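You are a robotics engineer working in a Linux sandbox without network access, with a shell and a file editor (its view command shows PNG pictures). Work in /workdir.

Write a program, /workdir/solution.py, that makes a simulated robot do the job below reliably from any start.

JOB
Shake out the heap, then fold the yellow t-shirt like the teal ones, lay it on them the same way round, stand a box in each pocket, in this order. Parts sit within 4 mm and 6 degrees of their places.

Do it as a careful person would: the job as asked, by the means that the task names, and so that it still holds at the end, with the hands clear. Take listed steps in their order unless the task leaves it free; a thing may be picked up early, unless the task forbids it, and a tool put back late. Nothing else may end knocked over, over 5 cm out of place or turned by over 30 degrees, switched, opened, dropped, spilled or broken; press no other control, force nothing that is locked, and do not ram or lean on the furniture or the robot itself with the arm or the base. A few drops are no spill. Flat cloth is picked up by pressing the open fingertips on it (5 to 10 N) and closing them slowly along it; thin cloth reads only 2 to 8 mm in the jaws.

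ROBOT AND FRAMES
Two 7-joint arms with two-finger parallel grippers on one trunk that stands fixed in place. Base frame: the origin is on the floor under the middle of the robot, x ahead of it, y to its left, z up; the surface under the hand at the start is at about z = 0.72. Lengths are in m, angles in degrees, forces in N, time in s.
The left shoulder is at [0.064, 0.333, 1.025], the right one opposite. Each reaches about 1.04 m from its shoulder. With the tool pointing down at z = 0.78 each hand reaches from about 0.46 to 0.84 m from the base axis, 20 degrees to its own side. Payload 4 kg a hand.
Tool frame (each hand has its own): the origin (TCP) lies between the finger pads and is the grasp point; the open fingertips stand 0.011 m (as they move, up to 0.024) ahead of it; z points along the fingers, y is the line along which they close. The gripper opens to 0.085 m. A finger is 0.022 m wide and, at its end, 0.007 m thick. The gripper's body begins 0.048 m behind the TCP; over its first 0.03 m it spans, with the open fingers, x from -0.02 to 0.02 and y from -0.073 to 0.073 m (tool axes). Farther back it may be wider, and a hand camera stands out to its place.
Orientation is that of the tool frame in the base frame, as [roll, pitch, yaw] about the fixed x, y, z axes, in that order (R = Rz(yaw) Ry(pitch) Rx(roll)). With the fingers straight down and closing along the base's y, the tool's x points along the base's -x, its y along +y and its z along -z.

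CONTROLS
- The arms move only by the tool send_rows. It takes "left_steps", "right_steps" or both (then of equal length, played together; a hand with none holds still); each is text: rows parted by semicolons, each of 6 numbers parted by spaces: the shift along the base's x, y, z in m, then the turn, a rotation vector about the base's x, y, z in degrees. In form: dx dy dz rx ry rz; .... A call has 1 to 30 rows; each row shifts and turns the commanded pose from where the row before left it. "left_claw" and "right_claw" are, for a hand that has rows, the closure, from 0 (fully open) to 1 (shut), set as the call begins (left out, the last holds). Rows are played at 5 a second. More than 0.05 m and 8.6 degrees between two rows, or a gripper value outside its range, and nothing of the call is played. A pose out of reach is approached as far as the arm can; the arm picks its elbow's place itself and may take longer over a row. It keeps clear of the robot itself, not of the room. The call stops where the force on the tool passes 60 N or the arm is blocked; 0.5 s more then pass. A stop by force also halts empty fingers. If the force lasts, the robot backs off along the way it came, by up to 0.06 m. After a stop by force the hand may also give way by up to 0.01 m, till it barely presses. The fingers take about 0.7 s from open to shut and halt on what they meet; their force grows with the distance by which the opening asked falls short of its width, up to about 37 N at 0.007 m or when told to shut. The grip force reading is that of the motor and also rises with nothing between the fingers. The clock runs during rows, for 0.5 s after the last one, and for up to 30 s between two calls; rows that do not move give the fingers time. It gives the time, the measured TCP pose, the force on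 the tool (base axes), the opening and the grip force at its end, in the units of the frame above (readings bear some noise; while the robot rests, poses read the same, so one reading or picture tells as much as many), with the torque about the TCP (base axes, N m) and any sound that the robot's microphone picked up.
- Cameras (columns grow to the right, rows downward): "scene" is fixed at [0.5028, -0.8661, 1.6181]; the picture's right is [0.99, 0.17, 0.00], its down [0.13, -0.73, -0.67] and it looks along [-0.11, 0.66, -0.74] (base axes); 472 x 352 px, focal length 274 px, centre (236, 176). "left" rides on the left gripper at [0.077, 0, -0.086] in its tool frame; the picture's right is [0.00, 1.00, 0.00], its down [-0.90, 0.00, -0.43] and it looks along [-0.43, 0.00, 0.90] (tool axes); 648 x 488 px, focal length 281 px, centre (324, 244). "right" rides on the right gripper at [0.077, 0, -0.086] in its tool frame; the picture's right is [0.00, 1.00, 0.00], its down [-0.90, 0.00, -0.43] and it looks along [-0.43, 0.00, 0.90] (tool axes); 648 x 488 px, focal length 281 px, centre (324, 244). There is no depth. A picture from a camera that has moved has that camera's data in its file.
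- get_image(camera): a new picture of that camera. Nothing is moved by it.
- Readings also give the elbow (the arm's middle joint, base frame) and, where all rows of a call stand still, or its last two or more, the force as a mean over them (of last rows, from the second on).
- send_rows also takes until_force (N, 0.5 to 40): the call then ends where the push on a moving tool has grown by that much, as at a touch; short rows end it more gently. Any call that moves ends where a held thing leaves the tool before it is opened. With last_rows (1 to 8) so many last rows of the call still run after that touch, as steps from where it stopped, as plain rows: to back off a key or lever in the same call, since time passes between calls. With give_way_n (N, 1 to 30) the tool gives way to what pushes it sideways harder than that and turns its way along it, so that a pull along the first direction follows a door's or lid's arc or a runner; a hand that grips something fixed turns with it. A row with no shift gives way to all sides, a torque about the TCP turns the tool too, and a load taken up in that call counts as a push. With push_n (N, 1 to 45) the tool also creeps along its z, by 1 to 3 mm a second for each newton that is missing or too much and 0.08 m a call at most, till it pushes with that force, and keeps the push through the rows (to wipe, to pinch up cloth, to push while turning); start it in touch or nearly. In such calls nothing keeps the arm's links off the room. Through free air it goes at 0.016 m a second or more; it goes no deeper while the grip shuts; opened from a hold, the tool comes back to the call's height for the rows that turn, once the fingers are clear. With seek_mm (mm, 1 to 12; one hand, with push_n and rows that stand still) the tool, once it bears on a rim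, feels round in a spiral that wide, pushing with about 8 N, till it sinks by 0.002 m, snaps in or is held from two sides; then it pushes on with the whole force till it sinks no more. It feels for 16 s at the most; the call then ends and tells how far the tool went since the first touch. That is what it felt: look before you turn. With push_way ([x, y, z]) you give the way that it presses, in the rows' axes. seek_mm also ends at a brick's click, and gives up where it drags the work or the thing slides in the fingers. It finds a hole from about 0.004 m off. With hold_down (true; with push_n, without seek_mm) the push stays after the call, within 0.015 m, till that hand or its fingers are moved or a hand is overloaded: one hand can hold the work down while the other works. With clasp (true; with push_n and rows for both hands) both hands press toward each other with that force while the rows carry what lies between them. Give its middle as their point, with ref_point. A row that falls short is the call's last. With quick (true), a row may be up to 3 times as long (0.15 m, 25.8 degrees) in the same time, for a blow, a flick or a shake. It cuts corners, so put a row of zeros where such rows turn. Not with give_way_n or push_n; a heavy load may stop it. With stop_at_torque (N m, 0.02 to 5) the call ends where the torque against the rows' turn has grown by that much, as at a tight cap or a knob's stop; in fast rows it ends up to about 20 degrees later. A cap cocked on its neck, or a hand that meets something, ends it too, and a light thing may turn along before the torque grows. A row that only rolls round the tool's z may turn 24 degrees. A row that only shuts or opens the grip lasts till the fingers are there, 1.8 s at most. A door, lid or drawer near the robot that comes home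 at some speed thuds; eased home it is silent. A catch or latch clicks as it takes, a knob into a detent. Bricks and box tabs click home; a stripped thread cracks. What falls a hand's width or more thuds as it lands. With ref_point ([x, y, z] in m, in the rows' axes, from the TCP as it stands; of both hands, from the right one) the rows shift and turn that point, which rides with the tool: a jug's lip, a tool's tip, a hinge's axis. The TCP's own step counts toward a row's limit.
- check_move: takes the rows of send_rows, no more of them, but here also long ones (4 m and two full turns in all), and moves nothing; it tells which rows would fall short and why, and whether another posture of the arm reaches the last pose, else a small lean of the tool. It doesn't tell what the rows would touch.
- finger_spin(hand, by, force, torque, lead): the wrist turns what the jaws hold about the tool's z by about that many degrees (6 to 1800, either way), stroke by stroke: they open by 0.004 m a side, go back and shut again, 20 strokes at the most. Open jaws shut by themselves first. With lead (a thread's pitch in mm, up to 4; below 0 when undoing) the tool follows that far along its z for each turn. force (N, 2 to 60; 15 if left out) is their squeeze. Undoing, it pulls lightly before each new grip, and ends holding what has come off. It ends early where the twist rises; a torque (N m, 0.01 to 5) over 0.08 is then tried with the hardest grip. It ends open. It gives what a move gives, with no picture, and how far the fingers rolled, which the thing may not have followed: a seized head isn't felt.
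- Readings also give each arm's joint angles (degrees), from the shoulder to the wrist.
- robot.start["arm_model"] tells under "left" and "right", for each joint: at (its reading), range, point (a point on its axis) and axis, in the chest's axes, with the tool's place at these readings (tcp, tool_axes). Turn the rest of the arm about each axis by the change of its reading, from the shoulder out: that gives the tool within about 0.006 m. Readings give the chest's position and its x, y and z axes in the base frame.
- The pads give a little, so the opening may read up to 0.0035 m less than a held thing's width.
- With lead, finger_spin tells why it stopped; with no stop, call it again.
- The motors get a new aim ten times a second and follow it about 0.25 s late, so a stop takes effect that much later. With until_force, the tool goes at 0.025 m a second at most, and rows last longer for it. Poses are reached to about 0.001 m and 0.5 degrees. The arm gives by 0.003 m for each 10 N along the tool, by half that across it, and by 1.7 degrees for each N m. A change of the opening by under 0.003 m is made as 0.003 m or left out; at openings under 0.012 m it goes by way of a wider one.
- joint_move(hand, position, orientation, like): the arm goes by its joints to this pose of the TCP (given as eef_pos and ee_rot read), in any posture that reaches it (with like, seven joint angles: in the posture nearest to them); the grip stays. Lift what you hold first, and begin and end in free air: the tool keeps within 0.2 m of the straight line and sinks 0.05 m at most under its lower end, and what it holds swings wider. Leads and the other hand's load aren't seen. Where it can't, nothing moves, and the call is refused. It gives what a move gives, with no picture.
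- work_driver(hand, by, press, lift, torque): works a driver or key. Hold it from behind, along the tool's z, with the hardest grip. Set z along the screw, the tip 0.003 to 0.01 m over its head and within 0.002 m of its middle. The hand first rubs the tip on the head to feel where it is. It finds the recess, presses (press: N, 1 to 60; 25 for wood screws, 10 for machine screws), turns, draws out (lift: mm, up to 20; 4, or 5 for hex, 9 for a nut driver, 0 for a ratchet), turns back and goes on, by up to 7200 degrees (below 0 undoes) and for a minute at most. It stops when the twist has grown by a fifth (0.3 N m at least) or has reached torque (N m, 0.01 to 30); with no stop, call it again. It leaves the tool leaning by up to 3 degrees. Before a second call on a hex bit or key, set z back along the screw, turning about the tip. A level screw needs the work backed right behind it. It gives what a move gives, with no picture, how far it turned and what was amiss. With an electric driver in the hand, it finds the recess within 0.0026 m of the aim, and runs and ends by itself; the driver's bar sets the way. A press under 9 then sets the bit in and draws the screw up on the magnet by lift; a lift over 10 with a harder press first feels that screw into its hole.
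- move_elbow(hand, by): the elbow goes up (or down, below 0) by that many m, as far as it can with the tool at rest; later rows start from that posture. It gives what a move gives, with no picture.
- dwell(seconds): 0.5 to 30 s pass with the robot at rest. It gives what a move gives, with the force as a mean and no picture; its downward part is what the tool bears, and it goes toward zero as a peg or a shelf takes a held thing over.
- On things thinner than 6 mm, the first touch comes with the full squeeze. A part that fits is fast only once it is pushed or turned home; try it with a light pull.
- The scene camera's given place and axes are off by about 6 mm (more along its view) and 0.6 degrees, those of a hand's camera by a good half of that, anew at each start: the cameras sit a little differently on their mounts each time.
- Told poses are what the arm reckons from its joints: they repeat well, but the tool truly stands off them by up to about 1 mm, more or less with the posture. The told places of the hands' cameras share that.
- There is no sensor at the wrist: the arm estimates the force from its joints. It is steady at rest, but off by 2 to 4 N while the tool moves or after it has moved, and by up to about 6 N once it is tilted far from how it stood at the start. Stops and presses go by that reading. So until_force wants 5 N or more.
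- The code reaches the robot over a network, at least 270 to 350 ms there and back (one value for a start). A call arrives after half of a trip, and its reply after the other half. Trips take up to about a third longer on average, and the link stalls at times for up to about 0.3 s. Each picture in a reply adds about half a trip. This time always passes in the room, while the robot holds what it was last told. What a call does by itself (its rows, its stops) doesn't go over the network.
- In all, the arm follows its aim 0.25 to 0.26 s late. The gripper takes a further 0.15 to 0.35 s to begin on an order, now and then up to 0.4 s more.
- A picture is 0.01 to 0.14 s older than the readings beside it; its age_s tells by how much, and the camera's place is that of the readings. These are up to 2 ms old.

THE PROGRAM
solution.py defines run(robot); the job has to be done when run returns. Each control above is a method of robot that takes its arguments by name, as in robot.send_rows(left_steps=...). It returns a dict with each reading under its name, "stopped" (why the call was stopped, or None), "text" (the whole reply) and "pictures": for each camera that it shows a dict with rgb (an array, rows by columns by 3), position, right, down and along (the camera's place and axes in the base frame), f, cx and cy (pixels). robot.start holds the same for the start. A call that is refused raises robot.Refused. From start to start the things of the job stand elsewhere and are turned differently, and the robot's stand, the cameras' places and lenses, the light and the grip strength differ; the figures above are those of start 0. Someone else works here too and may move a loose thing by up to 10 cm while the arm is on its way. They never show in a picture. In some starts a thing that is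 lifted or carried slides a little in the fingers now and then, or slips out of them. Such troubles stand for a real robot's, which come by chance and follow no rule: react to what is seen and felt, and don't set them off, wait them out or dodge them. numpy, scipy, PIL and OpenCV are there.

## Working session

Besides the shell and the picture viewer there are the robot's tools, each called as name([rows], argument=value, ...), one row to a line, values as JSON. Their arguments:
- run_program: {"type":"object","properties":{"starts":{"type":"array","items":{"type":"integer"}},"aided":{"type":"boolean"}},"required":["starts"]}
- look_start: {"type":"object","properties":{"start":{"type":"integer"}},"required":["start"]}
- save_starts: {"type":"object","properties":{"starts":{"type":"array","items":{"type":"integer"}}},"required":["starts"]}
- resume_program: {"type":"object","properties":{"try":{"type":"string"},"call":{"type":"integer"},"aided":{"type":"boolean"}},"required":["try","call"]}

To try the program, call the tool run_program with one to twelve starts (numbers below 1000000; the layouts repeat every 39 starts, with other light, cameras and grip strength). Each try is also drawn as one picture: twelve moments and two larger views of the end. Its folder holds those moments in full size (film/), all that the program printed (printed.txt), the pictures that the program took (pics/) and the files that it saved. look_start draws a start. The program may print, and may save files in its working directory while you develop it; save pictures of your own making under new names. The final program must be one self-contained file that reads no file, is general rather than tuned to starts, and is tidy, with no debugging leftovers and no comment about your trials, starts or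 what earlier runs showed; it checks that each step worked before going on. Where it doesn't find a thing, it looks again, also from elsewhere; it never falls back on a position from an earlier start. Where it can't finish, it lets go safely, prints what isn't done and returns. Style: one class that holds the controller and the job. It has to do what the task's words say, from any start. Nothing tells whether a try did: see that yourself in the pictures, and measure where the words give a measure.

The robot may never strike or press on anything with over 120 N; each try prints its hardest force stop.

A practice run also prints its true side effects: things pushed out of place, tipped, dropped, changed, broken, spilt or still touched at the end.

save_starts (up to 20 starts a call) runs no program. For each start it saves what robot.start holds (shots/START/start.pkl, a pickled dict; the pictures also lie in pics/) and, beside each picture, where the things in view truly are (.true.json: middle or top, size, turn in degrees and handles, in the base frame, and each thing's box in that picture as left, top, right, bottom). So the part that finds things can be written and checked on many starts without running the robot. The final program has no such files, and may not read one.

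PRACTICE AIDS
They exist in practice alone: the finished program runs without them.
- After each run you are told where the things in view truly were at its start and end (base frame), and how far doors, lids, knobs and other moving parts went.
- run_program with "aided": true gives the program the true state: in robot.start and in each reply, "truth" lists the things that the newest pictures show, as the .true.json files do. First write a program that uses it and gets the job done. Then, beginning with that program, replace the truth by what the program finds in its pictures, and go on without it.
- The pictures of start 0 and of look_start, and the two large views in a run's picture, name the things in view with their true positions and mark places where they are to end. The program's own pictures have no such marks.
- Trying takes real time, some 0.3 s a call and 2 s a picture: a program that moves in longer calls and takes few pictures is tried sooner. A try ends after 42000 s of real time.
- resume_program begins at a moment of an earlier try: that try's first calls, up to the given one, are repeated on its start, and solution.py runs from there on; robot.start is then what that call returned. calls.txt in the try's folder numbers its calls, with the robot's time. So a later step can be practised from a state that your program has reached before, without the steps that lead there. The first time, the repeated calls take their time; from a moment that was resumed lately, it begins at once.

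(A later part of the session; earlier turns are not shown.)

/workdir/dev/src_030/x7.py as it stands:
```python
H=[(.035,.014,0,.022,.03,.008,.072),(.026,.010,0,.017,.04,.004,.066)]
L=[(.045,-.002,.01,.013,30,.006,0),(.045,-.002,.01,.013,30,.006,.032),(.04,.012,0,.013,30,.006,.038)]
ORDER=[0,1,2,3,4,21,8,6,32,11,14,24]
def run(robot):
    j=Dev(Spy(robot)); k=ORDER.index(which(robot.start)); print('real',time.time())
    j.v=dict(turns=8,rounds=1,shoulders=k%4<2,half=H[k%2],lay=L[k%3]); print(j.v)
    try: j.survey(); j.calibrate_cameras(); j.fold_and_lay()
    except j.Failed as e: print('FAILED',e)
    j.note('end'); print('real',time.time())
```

```bash
cd /workdir/dev; sed -n 250,262p src/b_cloth.py; cat src/x7.py src/z_dev.py; cat fv.py sl.py en.py pk.py
```

```text
                    done.append("hem")
                    self.lay_by_hem(hem)
                elif done[-1] == "drag" or done[-2:] == ["drag", "ends"] and not hem and shirt.area > 0.06:
                    done.append("ends")
                    self.lay_by_ends(shirt, Y if done[-2] == "drag" else -X)
                else:
                    done.append("drag")
                    self.hang_and_drag(self.best_tip(shirt, hem, face_up))
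            except self.Failed as trouble:
                print(trouble)
                self.let_go()
                done.append("failed")
        raise self.Failed("the shirt would not lie flat")
H=[(-.008,.125,0),(-.018,.075,.012),(-.018,.125,0),(-.008,.075,.012)]
L=[(.013,30,.008,0,0),(.013,30,0,.025,0),(.009,12,.004,.008,.022)]
W=[0,.010,.015,.010,.015,.010,.015,0,.010,.015,.010,.015]
ORDER=[0,1,2,3,4,21,8,6,32,11,14,24]
def run(robot):
    j=Dev(Spy(robot)); k=ORDER.index(which(robot.start)); print('real',time.time())
    j.v=dict(turns=8,rounds=1,tol=.035,shoulders=k in (3,4,6,10),sweep=W[k],half=H[k%4],lay=L[k%3]); print(j.v)
    try: j.survey(); j.calibrate_cameras(); j.fold_and_lay()
    except j.Failed as e: print('FAILED',e)
    j.note('end'); print('real',time.time())

import time
_LOG=open('log.txt','w')
def print(*a):
    _LOG.write(' '.join(str(x) for x in a)+'\n'); _LOG.flush()
KEYS={(-0.047, 0.536): 0, (0.01, 0.445): 1, (0.2, 0.506): 2, (0.042, 0.401): 3, (0.012, 0.524): 4, (0.072, 0.533): 5, (-0.071, 0.522): 6, (-0.01, 0.455): 7, (0.005, 0.472): 8, (0.039, 0.489): 9, (0.009, 0.47): 10, (0.063, 0.451): 11, (0.074, 0.523): 12, (0.065, 0.47): 13, (-0.041, 0.434): 14, (0.039, 0.44): 15, (-0.017, 0.471): 16, (0.019, 0.491): 17, (-0.008, 0.472): 18, (0.05, 0.449): 19, (0.041, 0.488): 20, (-0.079, 0.208): 21, (-0.003, 0.499): 22, (0.087, 0.497): 23, (0.002, 0.47): 24, (0.026, 0.421): 25, (-0.032, 0.334): 26, (0.015, 0.464): 27, (0.08, 0.499): 28, (0.066, 0.458): 29, (-0.003, 0.545): 30, (-0.051, 0.468): 31, (0.115, 0.452): 32, (0.021, 0.519): 33, (0.071, 0.527): 34, (0.058, 0.494): 35, (0.021, 0.497): 36, (-0.029, 0.523): 37, (0.0, 0.448): 38}
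class Spy:
    def __init__(s,r): s.r=r; s.start=r.start; s.Refused=r.Refused; s.n=0; s.cloth=True; s.truth=r.start.get('truth')
    def __getattr__(s,k):
        def f(**a):
            s.n+=1; o=getattr(s.r,k)(**a)
            if k=='get_image':
                s.truth=o.get('truth'); T=[t for t in s.truth or [] if t['name'].startswith('yellow')]
                T and s.cloth and print('  #%d pic'%s.n,a['camera'],'open',T[0]['lies_open'],'top',T[0]['top_z'],'mid',T[0]['centre'],'size',np.linalg.norm(np.diff(np.array(T[0]['corners'])[:3,:2],axis=0),axis=1).round(3),'neck',T[0]['neck'],*([T[0]['corners']] if T[0]['top_z']>.78 and T[0]['lies_open']>.22 else []))
            else:
                odd=[q[:60] for q in o if 'out of reach' in q or 'short' in q]
                if odd or o['stopped'] and 'as was asked' not in o['stopped']: print('  #%d !!'%s.n,odd,(o['stopped'] or '')[:90],*[np.round(o[h+'_joint angles']).astype(int).tolist() for h in HANDS])
            return o
        return f
class Dev(Job):
    def fill_pockets(s): s.robot.cloth=False; Job.fill_pockets(s); s.robot.cloth=True
    def peek(s,c='left'): print('  #%d peek'%(s.robot.n+1)); s.robot.get_image(camera=c)
    def note(s,tag):
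        o=s.now; print('#%d t=%.0f'%(s.robot.n,o['time']),tag,*['| %s %s F%s gap %.4f j%s'%(h[0],np.round(s.pose(h)*[1e3,1e3,1e3,1,1,1]).astype(int).tolist(),np.round(o[h+'_wrist_force']).astype(int).tolist(),o[h+'_finger_gap'],np.round(o[h+'_joint angles'][2::2]+o[h+'_joint angles'][5:6]).astype(int).tolist()) for h in HANDS if o[h+'_finger_gap']<0.075])
    def held(s,prior,box,grasp):
        import pickle
        T=[t for t in s.robot.truth or [] if t['name']=='wafer cube box']; q=min(T,key=lambda q:np.linalg.norm(q['centre']-box.centre)) if T else None
        s.dump=getattr(s,'dump',[])+[dict(n=s.robot.n,prior=prior,box=box,grasp=SimpleNamespace(**vars(grasp)),pose=s.pose('right'),true=q,mount=s.mount['right'],block=s.block)]; pickle.dump(s.dump,open('held.pkl','wb'))
        R=s.frame(s.pose('right')[3:])
        s.note(f"held {((box.centre-prior.centre)@R*1e3).round(1)} {Rotation.from_matrix(R.T@box.axes@prior.axes.T@R).as_rotvec(degrees=True).round(0)} {box.share:.2f} "+(f"err {((box.centre-q['centre'])@R*1e3).round(1)} tilt {np.degrees(np.arccos(box.axes[2,2])):.0f}/{q['tilt']}" if q else ''))
    def report(s,box,cost,grasp,goal):
        T=[t for t in s.robot.truth or [] if t['name']=='wafer cube box']; e=''
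        if T: q=min(T,key=lambda q:np.linalg.norm(q['centre']-box.centre)); e='err %s yaw %d truetilt %d'%(((box.centre-q['centre'])*1e3).round(1),s.wrap(s.azimuth(box.axes[:,0])-q['yaw'],180),q['tilt'])
        print('box',box.centre.round(3),'tilt %d share %.2f'%(np.degrees(np.arccos(box.axes[2,2])),box.share),e,'cost %.0f'%cost,*([] if goal is None else [goal.pocket,round(grasp.width,3),*[np.round(s.as_pose(*s.tool_for(b,grasp))*[1e3,1e3,1e3,1,1,1]).astype(int).tolist() for b in (box,goal)]]))
def which(o): return min(KEYS.items(),key=lambda kv:abs(kv[0][0]-o['left_eef_pos'][1])+abs(kv[0][1]-o['right_eef_pos'][0]))[1]
def resumed(robot,tx,ty,**v):
    j=Dev(Spy(robot)); j.v=v; j.collar=X; j.pile=np.array([tx+0.052,ty+0.003,PILE_TOP]); front=j.pile[0]-0.255
    j.near=float(np.clip(0.31,front+0.005,front+0.04)); j.area=np.array([j.near+.22,np.clip(0.2,j.pile[1]+0.41,j.pile[1]+0.45),TABLE]); return j
from off import *
import re
# fv.py run starts [which round: 0 first, -1 last] : flat, side1, side2, packet, spun, on pile (top), side view
J=mod('a_core.py').Job(NS(start={})); ims=[]; n=int(sys.argv[4]) if len(sys.argv)>4 else 260; which=int(sys.argv[3]) if len(sys.argv)>3 else 0
for s in sys.argv[2].split(','):
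    run=f'{sys.argv[1]}_start{s}'; S=shots(run); t=tray(int(s)); L=open(f'../runs/{run}/log.txt').read().split('\n'); r=[]
    near=lambda k,c='':S[min((q for q in S if c in S[q]),key=lambda q:abs(q-k))]
    st=[i for i,l in enumerate(L) if 'flat lack' in l and ' u+ ' in L[i+1]] or [0]; i0=st[which]; L=L[i0:min([i for i,l in enumerate(L) if i>i0 and ' state ' in l]+[len(L)])]
    ks=sorted({int(l.split()[0][1:]) for l in L if ' u+ ' in l or ' packet ' in l})[:5]
    for k in ks:
        p=pic(J,near(k,'left')); sh=J.patch(p,J.is_yellow,np.array([t[0]+0.05,t[1]+0.45,0.722]),0.7); h=.26 if sh.area>.055 else .16
        r.append(cv2.resize(canvas(J,p,sh.centre,h,h/n)[0],(n,n),interpolation=cv2.INTER_AREA))
    r+=[np.zeros((n,n,3),'u1')]*(5-len(r))
    for k in [int(l.split()[0][1:]) for l in L if 'on pile' in l][:1]:
        r.append(cv2.resize(canvas(J,pic(J,near(k,'right')),[t[0]+.057,t[1],.78],.16,.001)[0],(n,n),interpolation=cv2.INTER_AREA))
        p=pic(J,near(k+2,'left')); c=J.project(p,np.array([t[0]+.057,t[1],.78])); r.append(cv2.resize(cv2.getRectSubPix(p.rgb[:,:,::-1].copy(),(250,250),(float(c[0]),float(c[1]))),(n,n),interpolation=cv2.INTER_AREA))
    r[0]=r[0].copy(); cv2.putText(r[0],s,(2,12),0,.45,(0,0,200),1); ims+=r+[r[0]*0]*(7-len(r))
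grid(ims,7)
from off import *
# sl.py run starts : zoom on the sleeves at flat / side 1 / side 2
J=mod('a_core.py').Job(NS(start={})); ims=[]; rnd=int(sys.argv[3]) if len(sys.argv)>3 else 0
for s in sys.argv[2].split(','):
    run=f'{sys.argv[1]}_start{s}'; S=shots(run); t=tray(int(s)); L=open(f'../runs/{run}/log.txt').read().split('\n'); r=[]
    near=lambda k,c='':S[min((q for q in S if c in S[q]),key=lambda q:abs(q-k))]
    ks=sorted({int(l.split()[0][1:]) for l in L if ' u+ ' in l})[:3]
    for k in ks:
        p=pic(J,near(k,'left')); sh=J.patch(p,J.is_yellow,np.array([t[0]+0.05,t[1]+0.45,0.722]),0.7)
        pts=np.array([sh.points[:,0].max()-.12,sh.centre[1],.722]); im=canvas(J,p,pts,.26,.001)[0][120:400]
        im=np.clip((im.astype(float)-0)*1.15,0,255).astype('u1'); cv2.putText(im,s,(2,14),0,.5,(0,0,200),1); r.append(im[:,:520])
    ims+=r+[r[0]*0]*(3-len(r))
grid(ims,3)
from off import *
# en.py run starts [which] [px]: top and side view on the pile
J=mod('a_core.py').Job(NS(start={})); ims=[]; w=int(sys.argv[3]) if len(sys.argv)>3 else -1; n=int(sys.argv[4]) if len(sys.argv)>4 else 400
for s in sys.argv[2].split(','):
    run=f'{sys.argv[1]}_start{s}'; S=shots(run); t=tray(int(s)); L=open(f'../runs/{run}/log.txt').read().split('\n')
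    near=lambda k,c='':S[min((q for q in S if c in S[q]),key=lambda q:abs(q-k))]
    ks=[int(l.split()[0][1:]) for l in L if 'on pile' in l]
    if not ks: continue
    k=ks[w]; im,px=canvas(J,pic(J,near(k,'right')),[t[0]+.057,t[1]+.002,.784],.15,.3/n); im=cv2.resize(im,(n,n))
    for a,b in ((.1145,.0945),): cv2.rectangle(im,px((t[0]+.057+a,t[1]+.002+b)),px((t[0]+.057-a,t[1]+.002-b)),(255,0,0),1)
    cv2.putText(im,s,(2,14),0,.5,(0,0,200),1); ims.append(im)
    p=pic(J,near(k+2,'left')); c=J.project(p,np.array([t[0]+.057,t[1],.78])); ims.append(cv2.resize(cv2.getRectSubPix(p.rgb[:,:,::-1].copy(),(270,270),(float(c[0]),float(c[1]))),(n,n),interpolation=cv2.INTER_CUBIC))
grid(ims,4 if n>330 else 6)
from off import *
# pk.py run starts : the peek pictures
ims=[]; J=mod('a_core.py').Job(NS(start={}))
for s in sys.argv[2].split(','):
    run=f'{sys.argv[1]}_start{s}'; S=shots(run); t=tray(int(s))
    ks=[int(l.split()[0][1:]) for l in open(f'../runs/{run}/log.txt') if 'peek' in l][:5]; r=[]
    for k in ks:
        im=cv2.imread(S[k])
        if 'scene' in S[k]:
            c=J.project(pic(J,S[k]),np.array([t[0]-.04,t[1],.93])); im=cv2.getRectSubPix(im,(120,100),(float(c[0]),float(c[1])))
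        else: im=im[60:440,100:556]
        im=cv2.resize(im,(312,260),interpolation=cv2.INTER_AREA); cv2.putText(im,f'{s} #{k}',(2,12),0,.45,(0,0,255),1); r.append(im)
    ims+=r+[r[0]*0]*(5-len(r))
grid(ims,5)
```

```bash
cd /workdir; for s in 0 1 2 3 4 21 8 6 32 11 14 24; do echo "=== $s"; grep -v "press\|pinched\|stretch\|hanging\|calib\|reset\|pic \|peek" runs/031_start$s/log.txt | sed 's/| [lr] \[.*//' | cut -c1-200 | grep -v "^ *[0-9.]* *pile" | tail -16; done
```

```text
=== 0
#109 t=301 flat lack=0.011 bent=0.000
#109 t=301 v -0.004 0.424 u+ [153, 154, 154, 156, 156, 157, 185, 191, 168] u- [156, 154, 155, 155, 155, 170, 198, 176, 143]
#119 t=329 v -0.005 0.422 u+ [88, 90, 92, 92, 90, 89, 88, 89, 89] u- [151, 148, 149, 150, 150, 166, 196, 173, 141]
#129 t=361 v -0.007 0.420 u+ [88, 89, 90, 91, 88, 88, 88, 90, 91] u- [89, 91, 94, 96, 96, 96, 97, 103, 103]
#133 t=375 half 
#137 t=383 v 0.007 0.215 u+ [90, 102, 100, 96] u- [106, 103, 102, 100]
#137 t=383 packet [0.411 0.108 0.733] -176 L=0.207 W=0.208 filled=0.94 print=0.161
#139 t=390 spin [-2.8, 1.3, 4.3]
#143 t=399 packet [0.427 0.003 0.733] -13 L=0.210 W=0.199 filled=0.95 print=0.128
#145 t=401 pile [ 0.515 -0.328  0.766] 0.0 0.214 0.176
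#151 t=425 laid 
#156 t=435 on pile [-5.  3. 14. 10.] turn -2 L=0.216 W=0.207 filled=0.94
the shirt does not lie neatly on the pile
FAILED the shirt could not be folded and laid neatly
#159 t=449 end
real 1798857678.8289387
=== 1
real 1798854221.8335266
{'turns': 8, 'rounds': 1, 'tol': 0.035, 'shoulders': False, 'sweep': 0.01, 'half': (-0.018, 0.075, 0.012), 'lay': (0.013, 30, 0, 0.025, 0)}
#4 t=17 pile [ 0.619 -0.281  0.766] 0.8 0.214 0.176
#26 t=69 state [] area=0.029 up=None 
#36 t=99 state ['drag'] area=0.049 up=None 
#49 t=134 state ['drag', 'ends'] area=0.098 up=False neck=0.0008 miss=0.008 skew=0.00 cover=0.699 reach=-0.254 0.212
#61 t=173 state ['drag', 'ends', 'hem'] area=0.136 up=False neck=0.0008 miss=0.004 skew=0.01 cover=0.991 reach=-0.193 0.210
#61 t=173 flat lack=0.005 bent=-0.006
#61 t=173 v -0.006 0.423 u+ [161, 159, 158, 160, 162, 183, 211, 195, 170] u- [161, 158, 158, 158, 158, 186, 191, 191, 169]
#72 t=207 v -0.012 0.421 u+ [75, 72, 62, 52, 41, 28, 12, 1, -4] u- [162, 171, 181, 191, 199, 242, 249, 246, 199]
the side did not fold straight
FAILED the shirt could not be folded and laid neatly
#73 t=212 end
real 1798856047.5376737
=== 2
#61 t=174 state ['drag', 'ends', 'hem'] area=0.135 up=False neck=0.0021 miss=0.005 skew=0.01 cover=0.989 reach=-0.205 0.196
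#61 t=174 flat lack=0.009 bent=-0.023
#61 t=174 v -0.003 0.422 u+ [158, 159, 161, 162, 163, 187, 200, 198, 168] u- [161, 156, 156, 154, 158, 198, 196, 188, 153]
#72 t=212 v -0.042 0.398 u+ [75, 76, 82, 88, 92, 96, 100, 106, 112, 108] u- [127, 162, 152, 148, 142, 140, 176, 173, 158, 78]
#84 t=252 v -0.002 0.430 u+ [81, 83, 84, 84, 81, 79, 79, 81, 82] u- [90, 93, 94, 94, 91, 89, 86, 83, 80]
#88 t=272 half 
#92 t=280 v 0.004 0.223 u+ [87, 87, 85, 82, 76] u- [88, 93, 95, 98, 98]
#92 t=280 packet [0.396 0.301 0.733] -178 L=0.209 W=0.181 filled=0.97 print=0.155
#94 t=286 spin [-0.5, 1.0, 8.7]
#98 t=297 packet [0.438 0.243 0.733] 3 L=0.212 W=0.183 filled=0.97 print=0.135
#100 t=299 pile [ 0.515 -0.077  0.766] 0.0 0.214 0.176
#106 t=323 laid 
#108 t=325 spread 
#112 t=333 on pile [-0.  7. -4. -4.] turn 2 L=0.225 W=0.176 filled=0.89
#115 t=347 end
real 1798856977.256123
=== 3
real 1798854226.2649403
{'turns': 8, 'rounds': 1, 'tol': 0.035, 'shoulders': True, 'sweep': 0.01, 'half': (-0.008, 0.075, 0.012), 'lay': (0.013, 30, 0.008, 0, 0)}
#4 t=17 pile [ 0.561 -0.276  0.766] 1.2 0.216 0.179
#26 t=74 state [] area=0.029 up=None 
#36 t=109 state ['drag'] area=0.064 up=None 
#49 t=141 state ['drag', 'ends'] area=0.100 up=False neck=0.0014 miss=0.009 skew=0.00 cover=0.716 reach=-0.259 0.253
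#53 t=156 drawn 
#57 t=164 state ['drag', 'ends', 'shoulders'] area=0.144 up=False neck=0.0012 miss=0.008 skew=0.00 cover=1.000 reach=-0.245 0.244
#57 t=164 flat lack=-0.006 bent=0.009
#57 t=164 v -0.002 0.433 u+ [161, 161, 160, 159, 157, 158, 218, 241, 171, 87] u- [162, 162, 161, 161, 160, 159, 222, 248, 180, 89]
#68 t=202 v -0.041 0.420 u+ [-4, 65, 55, 51, 41, 25, 11, -3, -16, -25] u- [165, 176, 188, 197, 206, 271, 316, 286, 234, 175]
the side did not fold straight
FAILED the shirt could not be folded and laid neatly
#69 t=206 end
real 1798855761.6406431
=== 4
real 1798854226.2115464
{'turns': 8, 'rounds': 1, 'tol': 0.035, 'shoulders': True, 'sweep': 0.015, 'half': (-0.008, 0.125, 0), 'lay': (0.013, 30, 0, 0.025, 0)}
#4 t=18 pile [ 0.568 -0.228  0.766] 1.0 0.213 0.181
#26 t=66 state [] area=0.028 up=None 
#36 t=99 state ['drag'] area=0.054 up=None 
#49 t=137 state ['drag', 'ends'] area=0.106 up=False neck=0.0016 miss=0.009 skew=0.01 cover=0.771 reach=-0.256 0.245
#53 t=149 drawn 
#57 t=157 state ['drag', 'ends', 'shoulders'] area=0.143 up=False neck=0.0012 miss=0.009 skew=0.00 cover=0.999 reach=-0.244 0.236
#57 t=157 flat lack=-0.001 bent=0.008
#57 t=157 v -0.002 0.430 u+ [159, 160, 159, 159, 158, 157, 222, 232, 175] u- [160, 161, 162, 160, 160, 159, 221, 246, 179]
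#68 t=193 v -0.009 0.425 u+ [76, 79, 82, 85, 86, 87, 88, 87, 87] u- [156, 159, 157, 153, 151, 150, 217, 238, 168]
#80 t=232 v -0.012 0.426 u+ [77, 96, 117, 137, 154, 171, 185, 198, 206, 127] u- [7, 101, 89, 63, 36, 8, -15, -34, -44, -56]
the side did not fold straight
FAILED the shirt could not be folded and laid neatly
#81 t=237 end
real 1798856193.113011
=== 21
real 1798854198.205197
{'turns': 8, 'rounds': 1, 'tol': 0.035, 'shoulders': False, 'sweep': 0.01, 'half': (-0.018, 0.075, 0.012), 'lay': (0.009, 12, 0.004, 0.008, 0.022)}
#4 t=15 pile [ 0.509 -0.574  0.766] 2.1 0.212 0.174
  #18 !! ['left hand out of reach, approached as far as the arm can']  [64, 65, -14, 3, 27, 74, 26] [-64, 44, 18, 39, -28, 94, 74]
#27 t=66 state [] area=0.028 up=None 
#37 t=96 state ['drag'] area=0.051 up=None 
#50 t=133 state ['drag', 'ends'] area=0.109 up=False neck=0.0013 miss=0.010 skew=0.00 cover=0.799 reach=-0.252 0.239
#62 t=170 state ['drag', 'ends', 'hem'] area=0.137 up=False neck=0.0025 miss=0.003 skew=0.01 cover=0.989 reach=-0.200 0.206
#62 t=170 flat lack=0.010 bent=0.004
#62 t=170 v -0.004 0.420 u+ [163, 158, 159, 158, 160, 201, 204, 197, 165] u- [159, 159, 160, 161, 160, 200, 199, 197, 162]
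#73 t=204 v -0.010 0.417 u+ [85, 82, 84, 83, 82, 79, 78, 79, 79] u- [150, 151, 154, 155, 155, 198, 199, 196, 163]
#84 t=237 v -0.006 0.432 u+ [83, 100, 119, 136, 151, 165, 180, 194, 204, 127] u- [13, 89, 77, 58, 38, 19, 2, -14, -24, -39]
the side did not fold straight
FAILED the shirt could not be folded and laid neatly
#85 t=242 end
real 1798856150.1694899
=== 8
#62 t=179 state ['drag', 'ends', 'hem'] area=0.135 up=False neck=0.0014 miss=0.003 skew=0.02 cover=0.985 reach=-0.193 0.206
#62 t=179 flat lack=0.009 bent=-0.001
#62 t=179 v -0.007 0.420 u+ [162, 158, 159, 159, 160, 196, 206, 201, 162] u- [161, 159, 159, 158, 159, 185, 191, 191, 163]
#73 t=212 v -0.022 0.414 u+ [75, 79, 83, 87, 88, 89, 90, 90, 90, 84] u- [159, 161, 157, 156, 154, 152, 183, 182, 171, 83]
#85 t=249 v -0.004 0.428 u+ [84, 83, 85, 85, 83, 82, 80, 80, 79] u- [90, 94, 96, 96, 94, 91, 89, 89, 88]
#89 t=268 half 
#93 t=276 v 0.007 0.217 u+ [87, 86, 86, 85, 84] u- [91, 95, 96, 95, 93]
#93 t=276 packet [0.414 0.164 0.733] -180 L=0.212 W=0.182 filled=0.97 print=0.149
#95 t=282 spin [1.9, -1.2, 9.9]
  #97 !! [] stopped in row 3 (left hand): the held thing left the tool; the commanded pose is now the  [13, 41, -37, 101, 31, 48, 55] [-6, 14, -18, 82, 5, 80, -12]
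#100 t=295 packet [0.435 0.052 0.733] 4 L=0.210 W=0.186 filled=0.97 print=0.143
#102 t=296 pile [ 0.517 -0.278  0.766] 0.2 0.213 0.176
#108 t=317 laid 
#113 t=326 on pile [ 1. -9.  0.  0.] turn 2 L=0.208 W=0.188 filled=0.95
#116 t=340 end
real 1798856895.366382
=== 6
#62 t=164 v -0.002 0.430 u+ [155, 158, 160, 161, 162, 167, 203, 199, 179] u- [161, 157, 158, 160, 160, 187, 193, 189, 169]
#72 t=190 v -0.010 0.426 u+ [87, 89, 90, 89, 89, 89, 90, 90, 90, 88] u- [158, 154, 153, 153, 153, 156, 189, 185, 164, 82]
#82 t=217 v -0.001 0.434 u+ [76, 77, 78, 77, 76, 76, 76, 77, 78] u- [100, 97, 96, 96, 97, 95, 92, 93, 93]
#86 t=232 half 
#90 t=240 v -0.025 0.207 u+ [86, 86, 86, 81, 74] u- [91, 100, 104, 103, 103]
#94 t=250 packet [0.339 0.039 0.733] -180 L=0.226 W=0.190 filled=0.95 print=0.100
#96 t=256 spin [1.1, 0.5, 9.2]
  #98 !! [] stopped in row 3 (left hand): the held thing left the tool; the commanded pose is now the  [9, 52, -64, 100, 53, 63, 43] [-34, 20, -41, 79, 12, 88, -6]
#101 t=268 packet [ 0.382 -0.001  0.733] 4 L=0.225 W=0.189 filled=0.94 print=0.071
#103 t=270 pile [ 0.466 -0.378  0.766] 0.8 0.214 0.176
#109 t=291 laid 
#114 t=301 on pile [ -7. 114.  84.  -7.] turn -29 L=0.381 W=0.196 filled=0.67
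the shirt does not lie neatly on the pile
FAILED the shirt could not be folded and laid neatly
#117 t=312 end
real 1798856663.9756389
=== 32
#61 t=167 v -0.002 0.430 u+ [160, 160, 162, 161, 161, 165, 211, 200, 178] u- [163, 159, 161, 160, 160, 160, 184, 185, 164]
#72 t=202 v -0.009 0.429 u+ [79, 77, 73, 68, 62, 55, 51, 47, 44, 41] u- [160, 160, 166, 171, 173, 203, 212, 210, 179, 102]
#83 t=233 v -0.001 0.434 u+ [79, 82, 84, 86, 85, 85, 87, 89, 91] u- [101, 99, 97, 93, 90, 85, 79, 78, 76]
#87 t=248 half 
#92 t=260 v 0.000 0.215 u+ [96, 94, 89, 82, 75] u- [94, 106, 108, 107, 106]
#92 t=260 packet [0.476 0.189 0.733] 173 L=0.206 W=0.198 filled=0.95 print=0.158
#94 t=265 spin [-0.6, 1.9, 8.9]
#98 t=276 packet [0.496 0.145 0.733] 3 L=0.207 W=0.196 filled=0.96 print=0.152
#100 t=278 pile [ 0.615 -0.178  0.766] 0.2 0.213 0.176
#106 t=299 laid 
#108 t=301 spread 
#112 t=308 on pile [-9. -9. 18.  3.] turn -3 L=0.203 W=0.203 filled=0.94
the shirt does not lie neatly on the pile
FAILED the shirt could not be folded and laid neatly
#115 t=320 end
real 1798856791.8807044
=== 11
#4 t=17 pile [ 0.662 -0.228  0.766] 0.3 0.215 0.180
#26 t=65 state [] area=0.029 up=None 
#36 t=95 state ['drag'] area=0.059 up=None 
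#49 t=130 state ['drag', 'ends'] area=0.103 up=False neck=0.0010 miss=0.009 skew=0.01 cover=0.735 reach=-0.245 0.246
#61 t=162 state ['drag', 'ends', 'hem'] area=0.134 up=False neck=0.0025 miss=0.003 skew=0.01 cover=0.986 reach=-0.200 0.200
#61 t=162 flat lack=0.012 bent=-0.005
#61 t=162 v -0.004 0.418 u+ [160, 158, 159, 159, 161, 176, 201, 191, 151] u- [161, 157, 158, 158, 158, 195, 196, 193, 158]
#72 t=201 v -0.034 0.400 u+ [65, 69, 78, 81, 82, 83, 83, 85, 87] u- [167, 164, 161, 159, 156, 154, 192, 190, 174]
#83 t=233 v -0.002 0.422 u+ [87, 86, 91, 90, 89, 86, 84, 86, 86] u- [83, 85, 87, 87, 87, 87, 88, 90, 89]
  #84 !! ['right hand out of reach, approached as far as the arm can']  [1, 54, -21, 34, 13, 96, -82] [20, 72, -12, 1, 2, 110, -93]
  #88 !! ['right hand out of reach, approached as far as the arm can']  [2, 56, -20, 30, 11, 98, -86] [20, 71, -16, 2, 5, 110, -94]
  #92 !! ['right hand out of reach, approached as far as the arm can']  [1, 58, -20, 26, 10, 99, -89] [19, 68, -20, 5, 10, 108, -95]
the fingers did not catch the cloth
FAILED the shirt could not be folded and laid neatly
#95 t=263 end 
real 1798856263.663352
=== 14
real 1798854198.21633
{'turns': 8, 'rounds': 1, 'tol': 0.035, 'shoulders': True, 'sweep': 0.01, 'half': (-0.018, 0.125, 0), 'lay': (0.013, 30, 0, 0.025, 0)}
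#4 t=16 pile [ 0.57  -0.328  0.766] 0.0 0.212 0.172
#26 t=63 state [] area=0.029 up=None 
#36 t=95 state ['drag'] area=0.057 up=None 
#49 t=132 state ['drag', 'ends'] area=0.103 up=False neck=0.0013 miss=0.008 skew=0.01 cover=0.744 reach=-0.256 0.249
#53 t=143 drawn 
#57 t=150 state ['drag', 'ends', 'shoulders'] area=0.143 up=False neck=0.0011 miss=0.008 skew=0.01 cover=1.000 reach=-0.241 0.244
#57 t=150 flat lack=-0.002 bent=0.011
#57 t=150 v -0.002 0.431 u+ [157, 157, 157, 156, 156, 156, 224, 239, 179] u- [158, 158, 159, 161, 161, 159, 221, 245, 188]
#68 t=182 v -0.014 0.436 u+ [19, 88, 78, 64, 51, 39, 26, 15, 7, 1] u- [156, 167, 176, 189, 199, 261, 301, 273, 218, 152]
the side did not fold straight
FAILED the shirt could not be folded and laid neatly
#69 t=186 end
real 1798855733.5473037
=== 24
real 1798854199.8233106
{'turns': 8, 'rounds': 1, 'tol': 0.035, 'shoulders': False, 'sweep': 0.015, 'half': (-0.008, 0.075, 0.012), 'lay': (0.009, 12, 0.004, 0.008, 0.022)}
#4 t=17 pile [ 0.616 -0.375  0.766] 2.0 0.214 0.175
#26 t=63 state [] area=0.029 up=None 
#36 t=97 state ['drag'] area=0.057 up=None 
#49 t=134 state ['drag', 'ends'] area=0.101 up=False neck=0.0016 miss=0.010 skew=0.01 cover=0.731 reach=-0.248 0.246
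the cloth slipped from the fingers
#61 t=170 state ['drag', 'ends', 'hem', 'failed'] area=0.022 up=None 
#71 t=201 state ['drag', 'ends', 'hem', 'failed', 'drag'] area=0.044 up=None 
#84 t=233 state ['drag', 'ends', 'hem', 'failed', 'drag', 'ends'] area=0.047 up=None 
#94 t=264 state ['drag', 'ends', 'hem', 'failed', 'drag', 'ends', 'drag'] area=0.060 up=None 
#107 t=301 state ['drag', 'ends', 'hem', 'failed', 'drag', 'ends', 'drag', 'ends'] area=0.073 up=None 
FAILED the shirt would not lie flat
#118 t=334 end 
real 1798857172.4313135
```

```bash
cd /workdir/dev; python3 fv.py 031 0,2,8,6,32,11 0 250
```

```text
(no output)
```

View /workdir/dev/a.png

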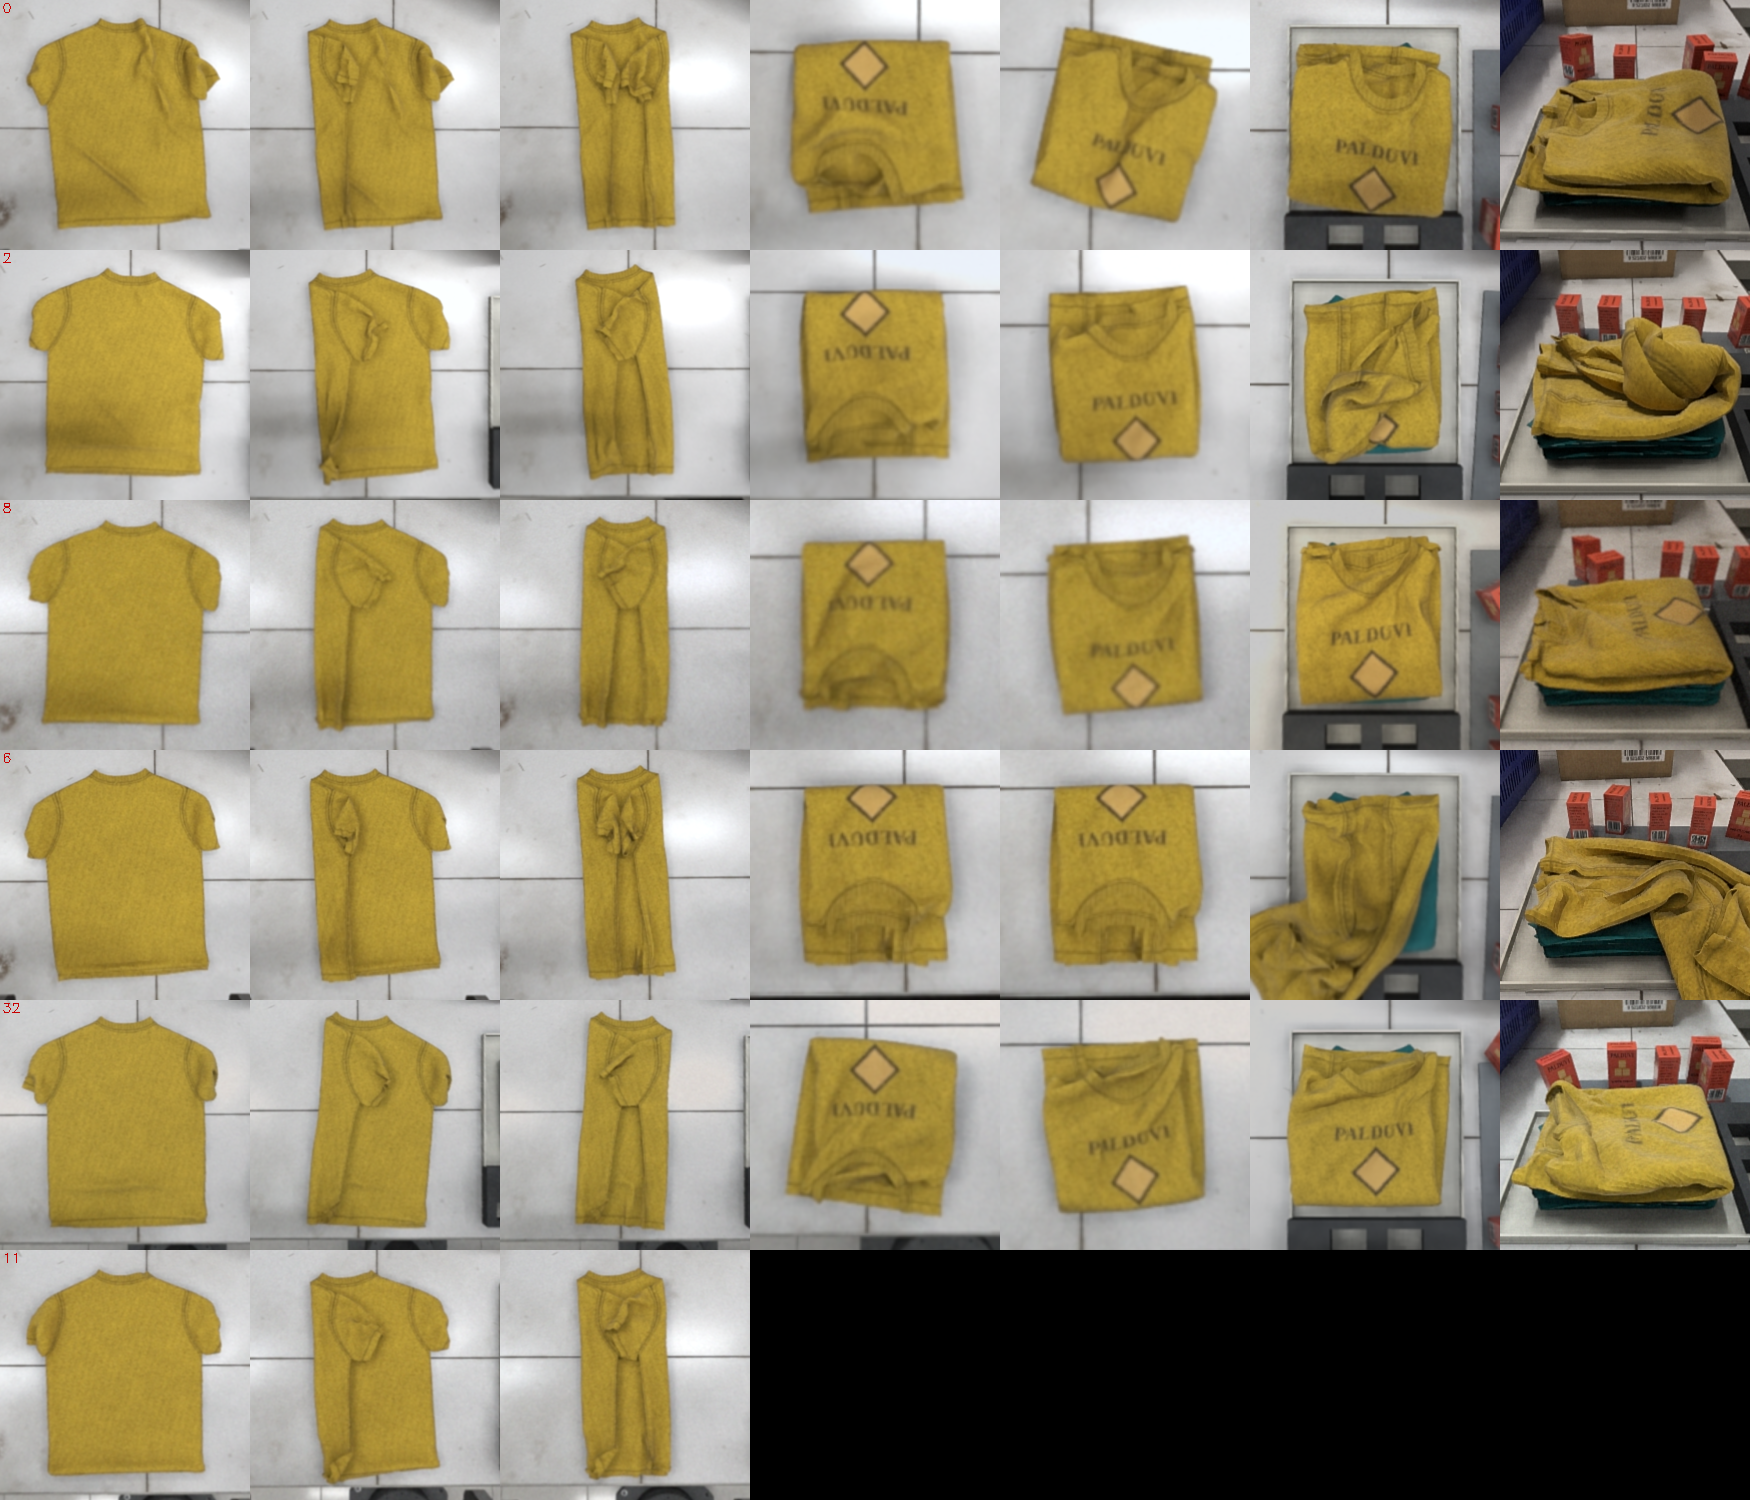

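```bash
cd /workdir/dev; python3 fv.py 031 1,3,4,21,14 0 250; cp a.png b.png; python3 sl.py 031 0,6,2,8
```

```text
(no output)
```

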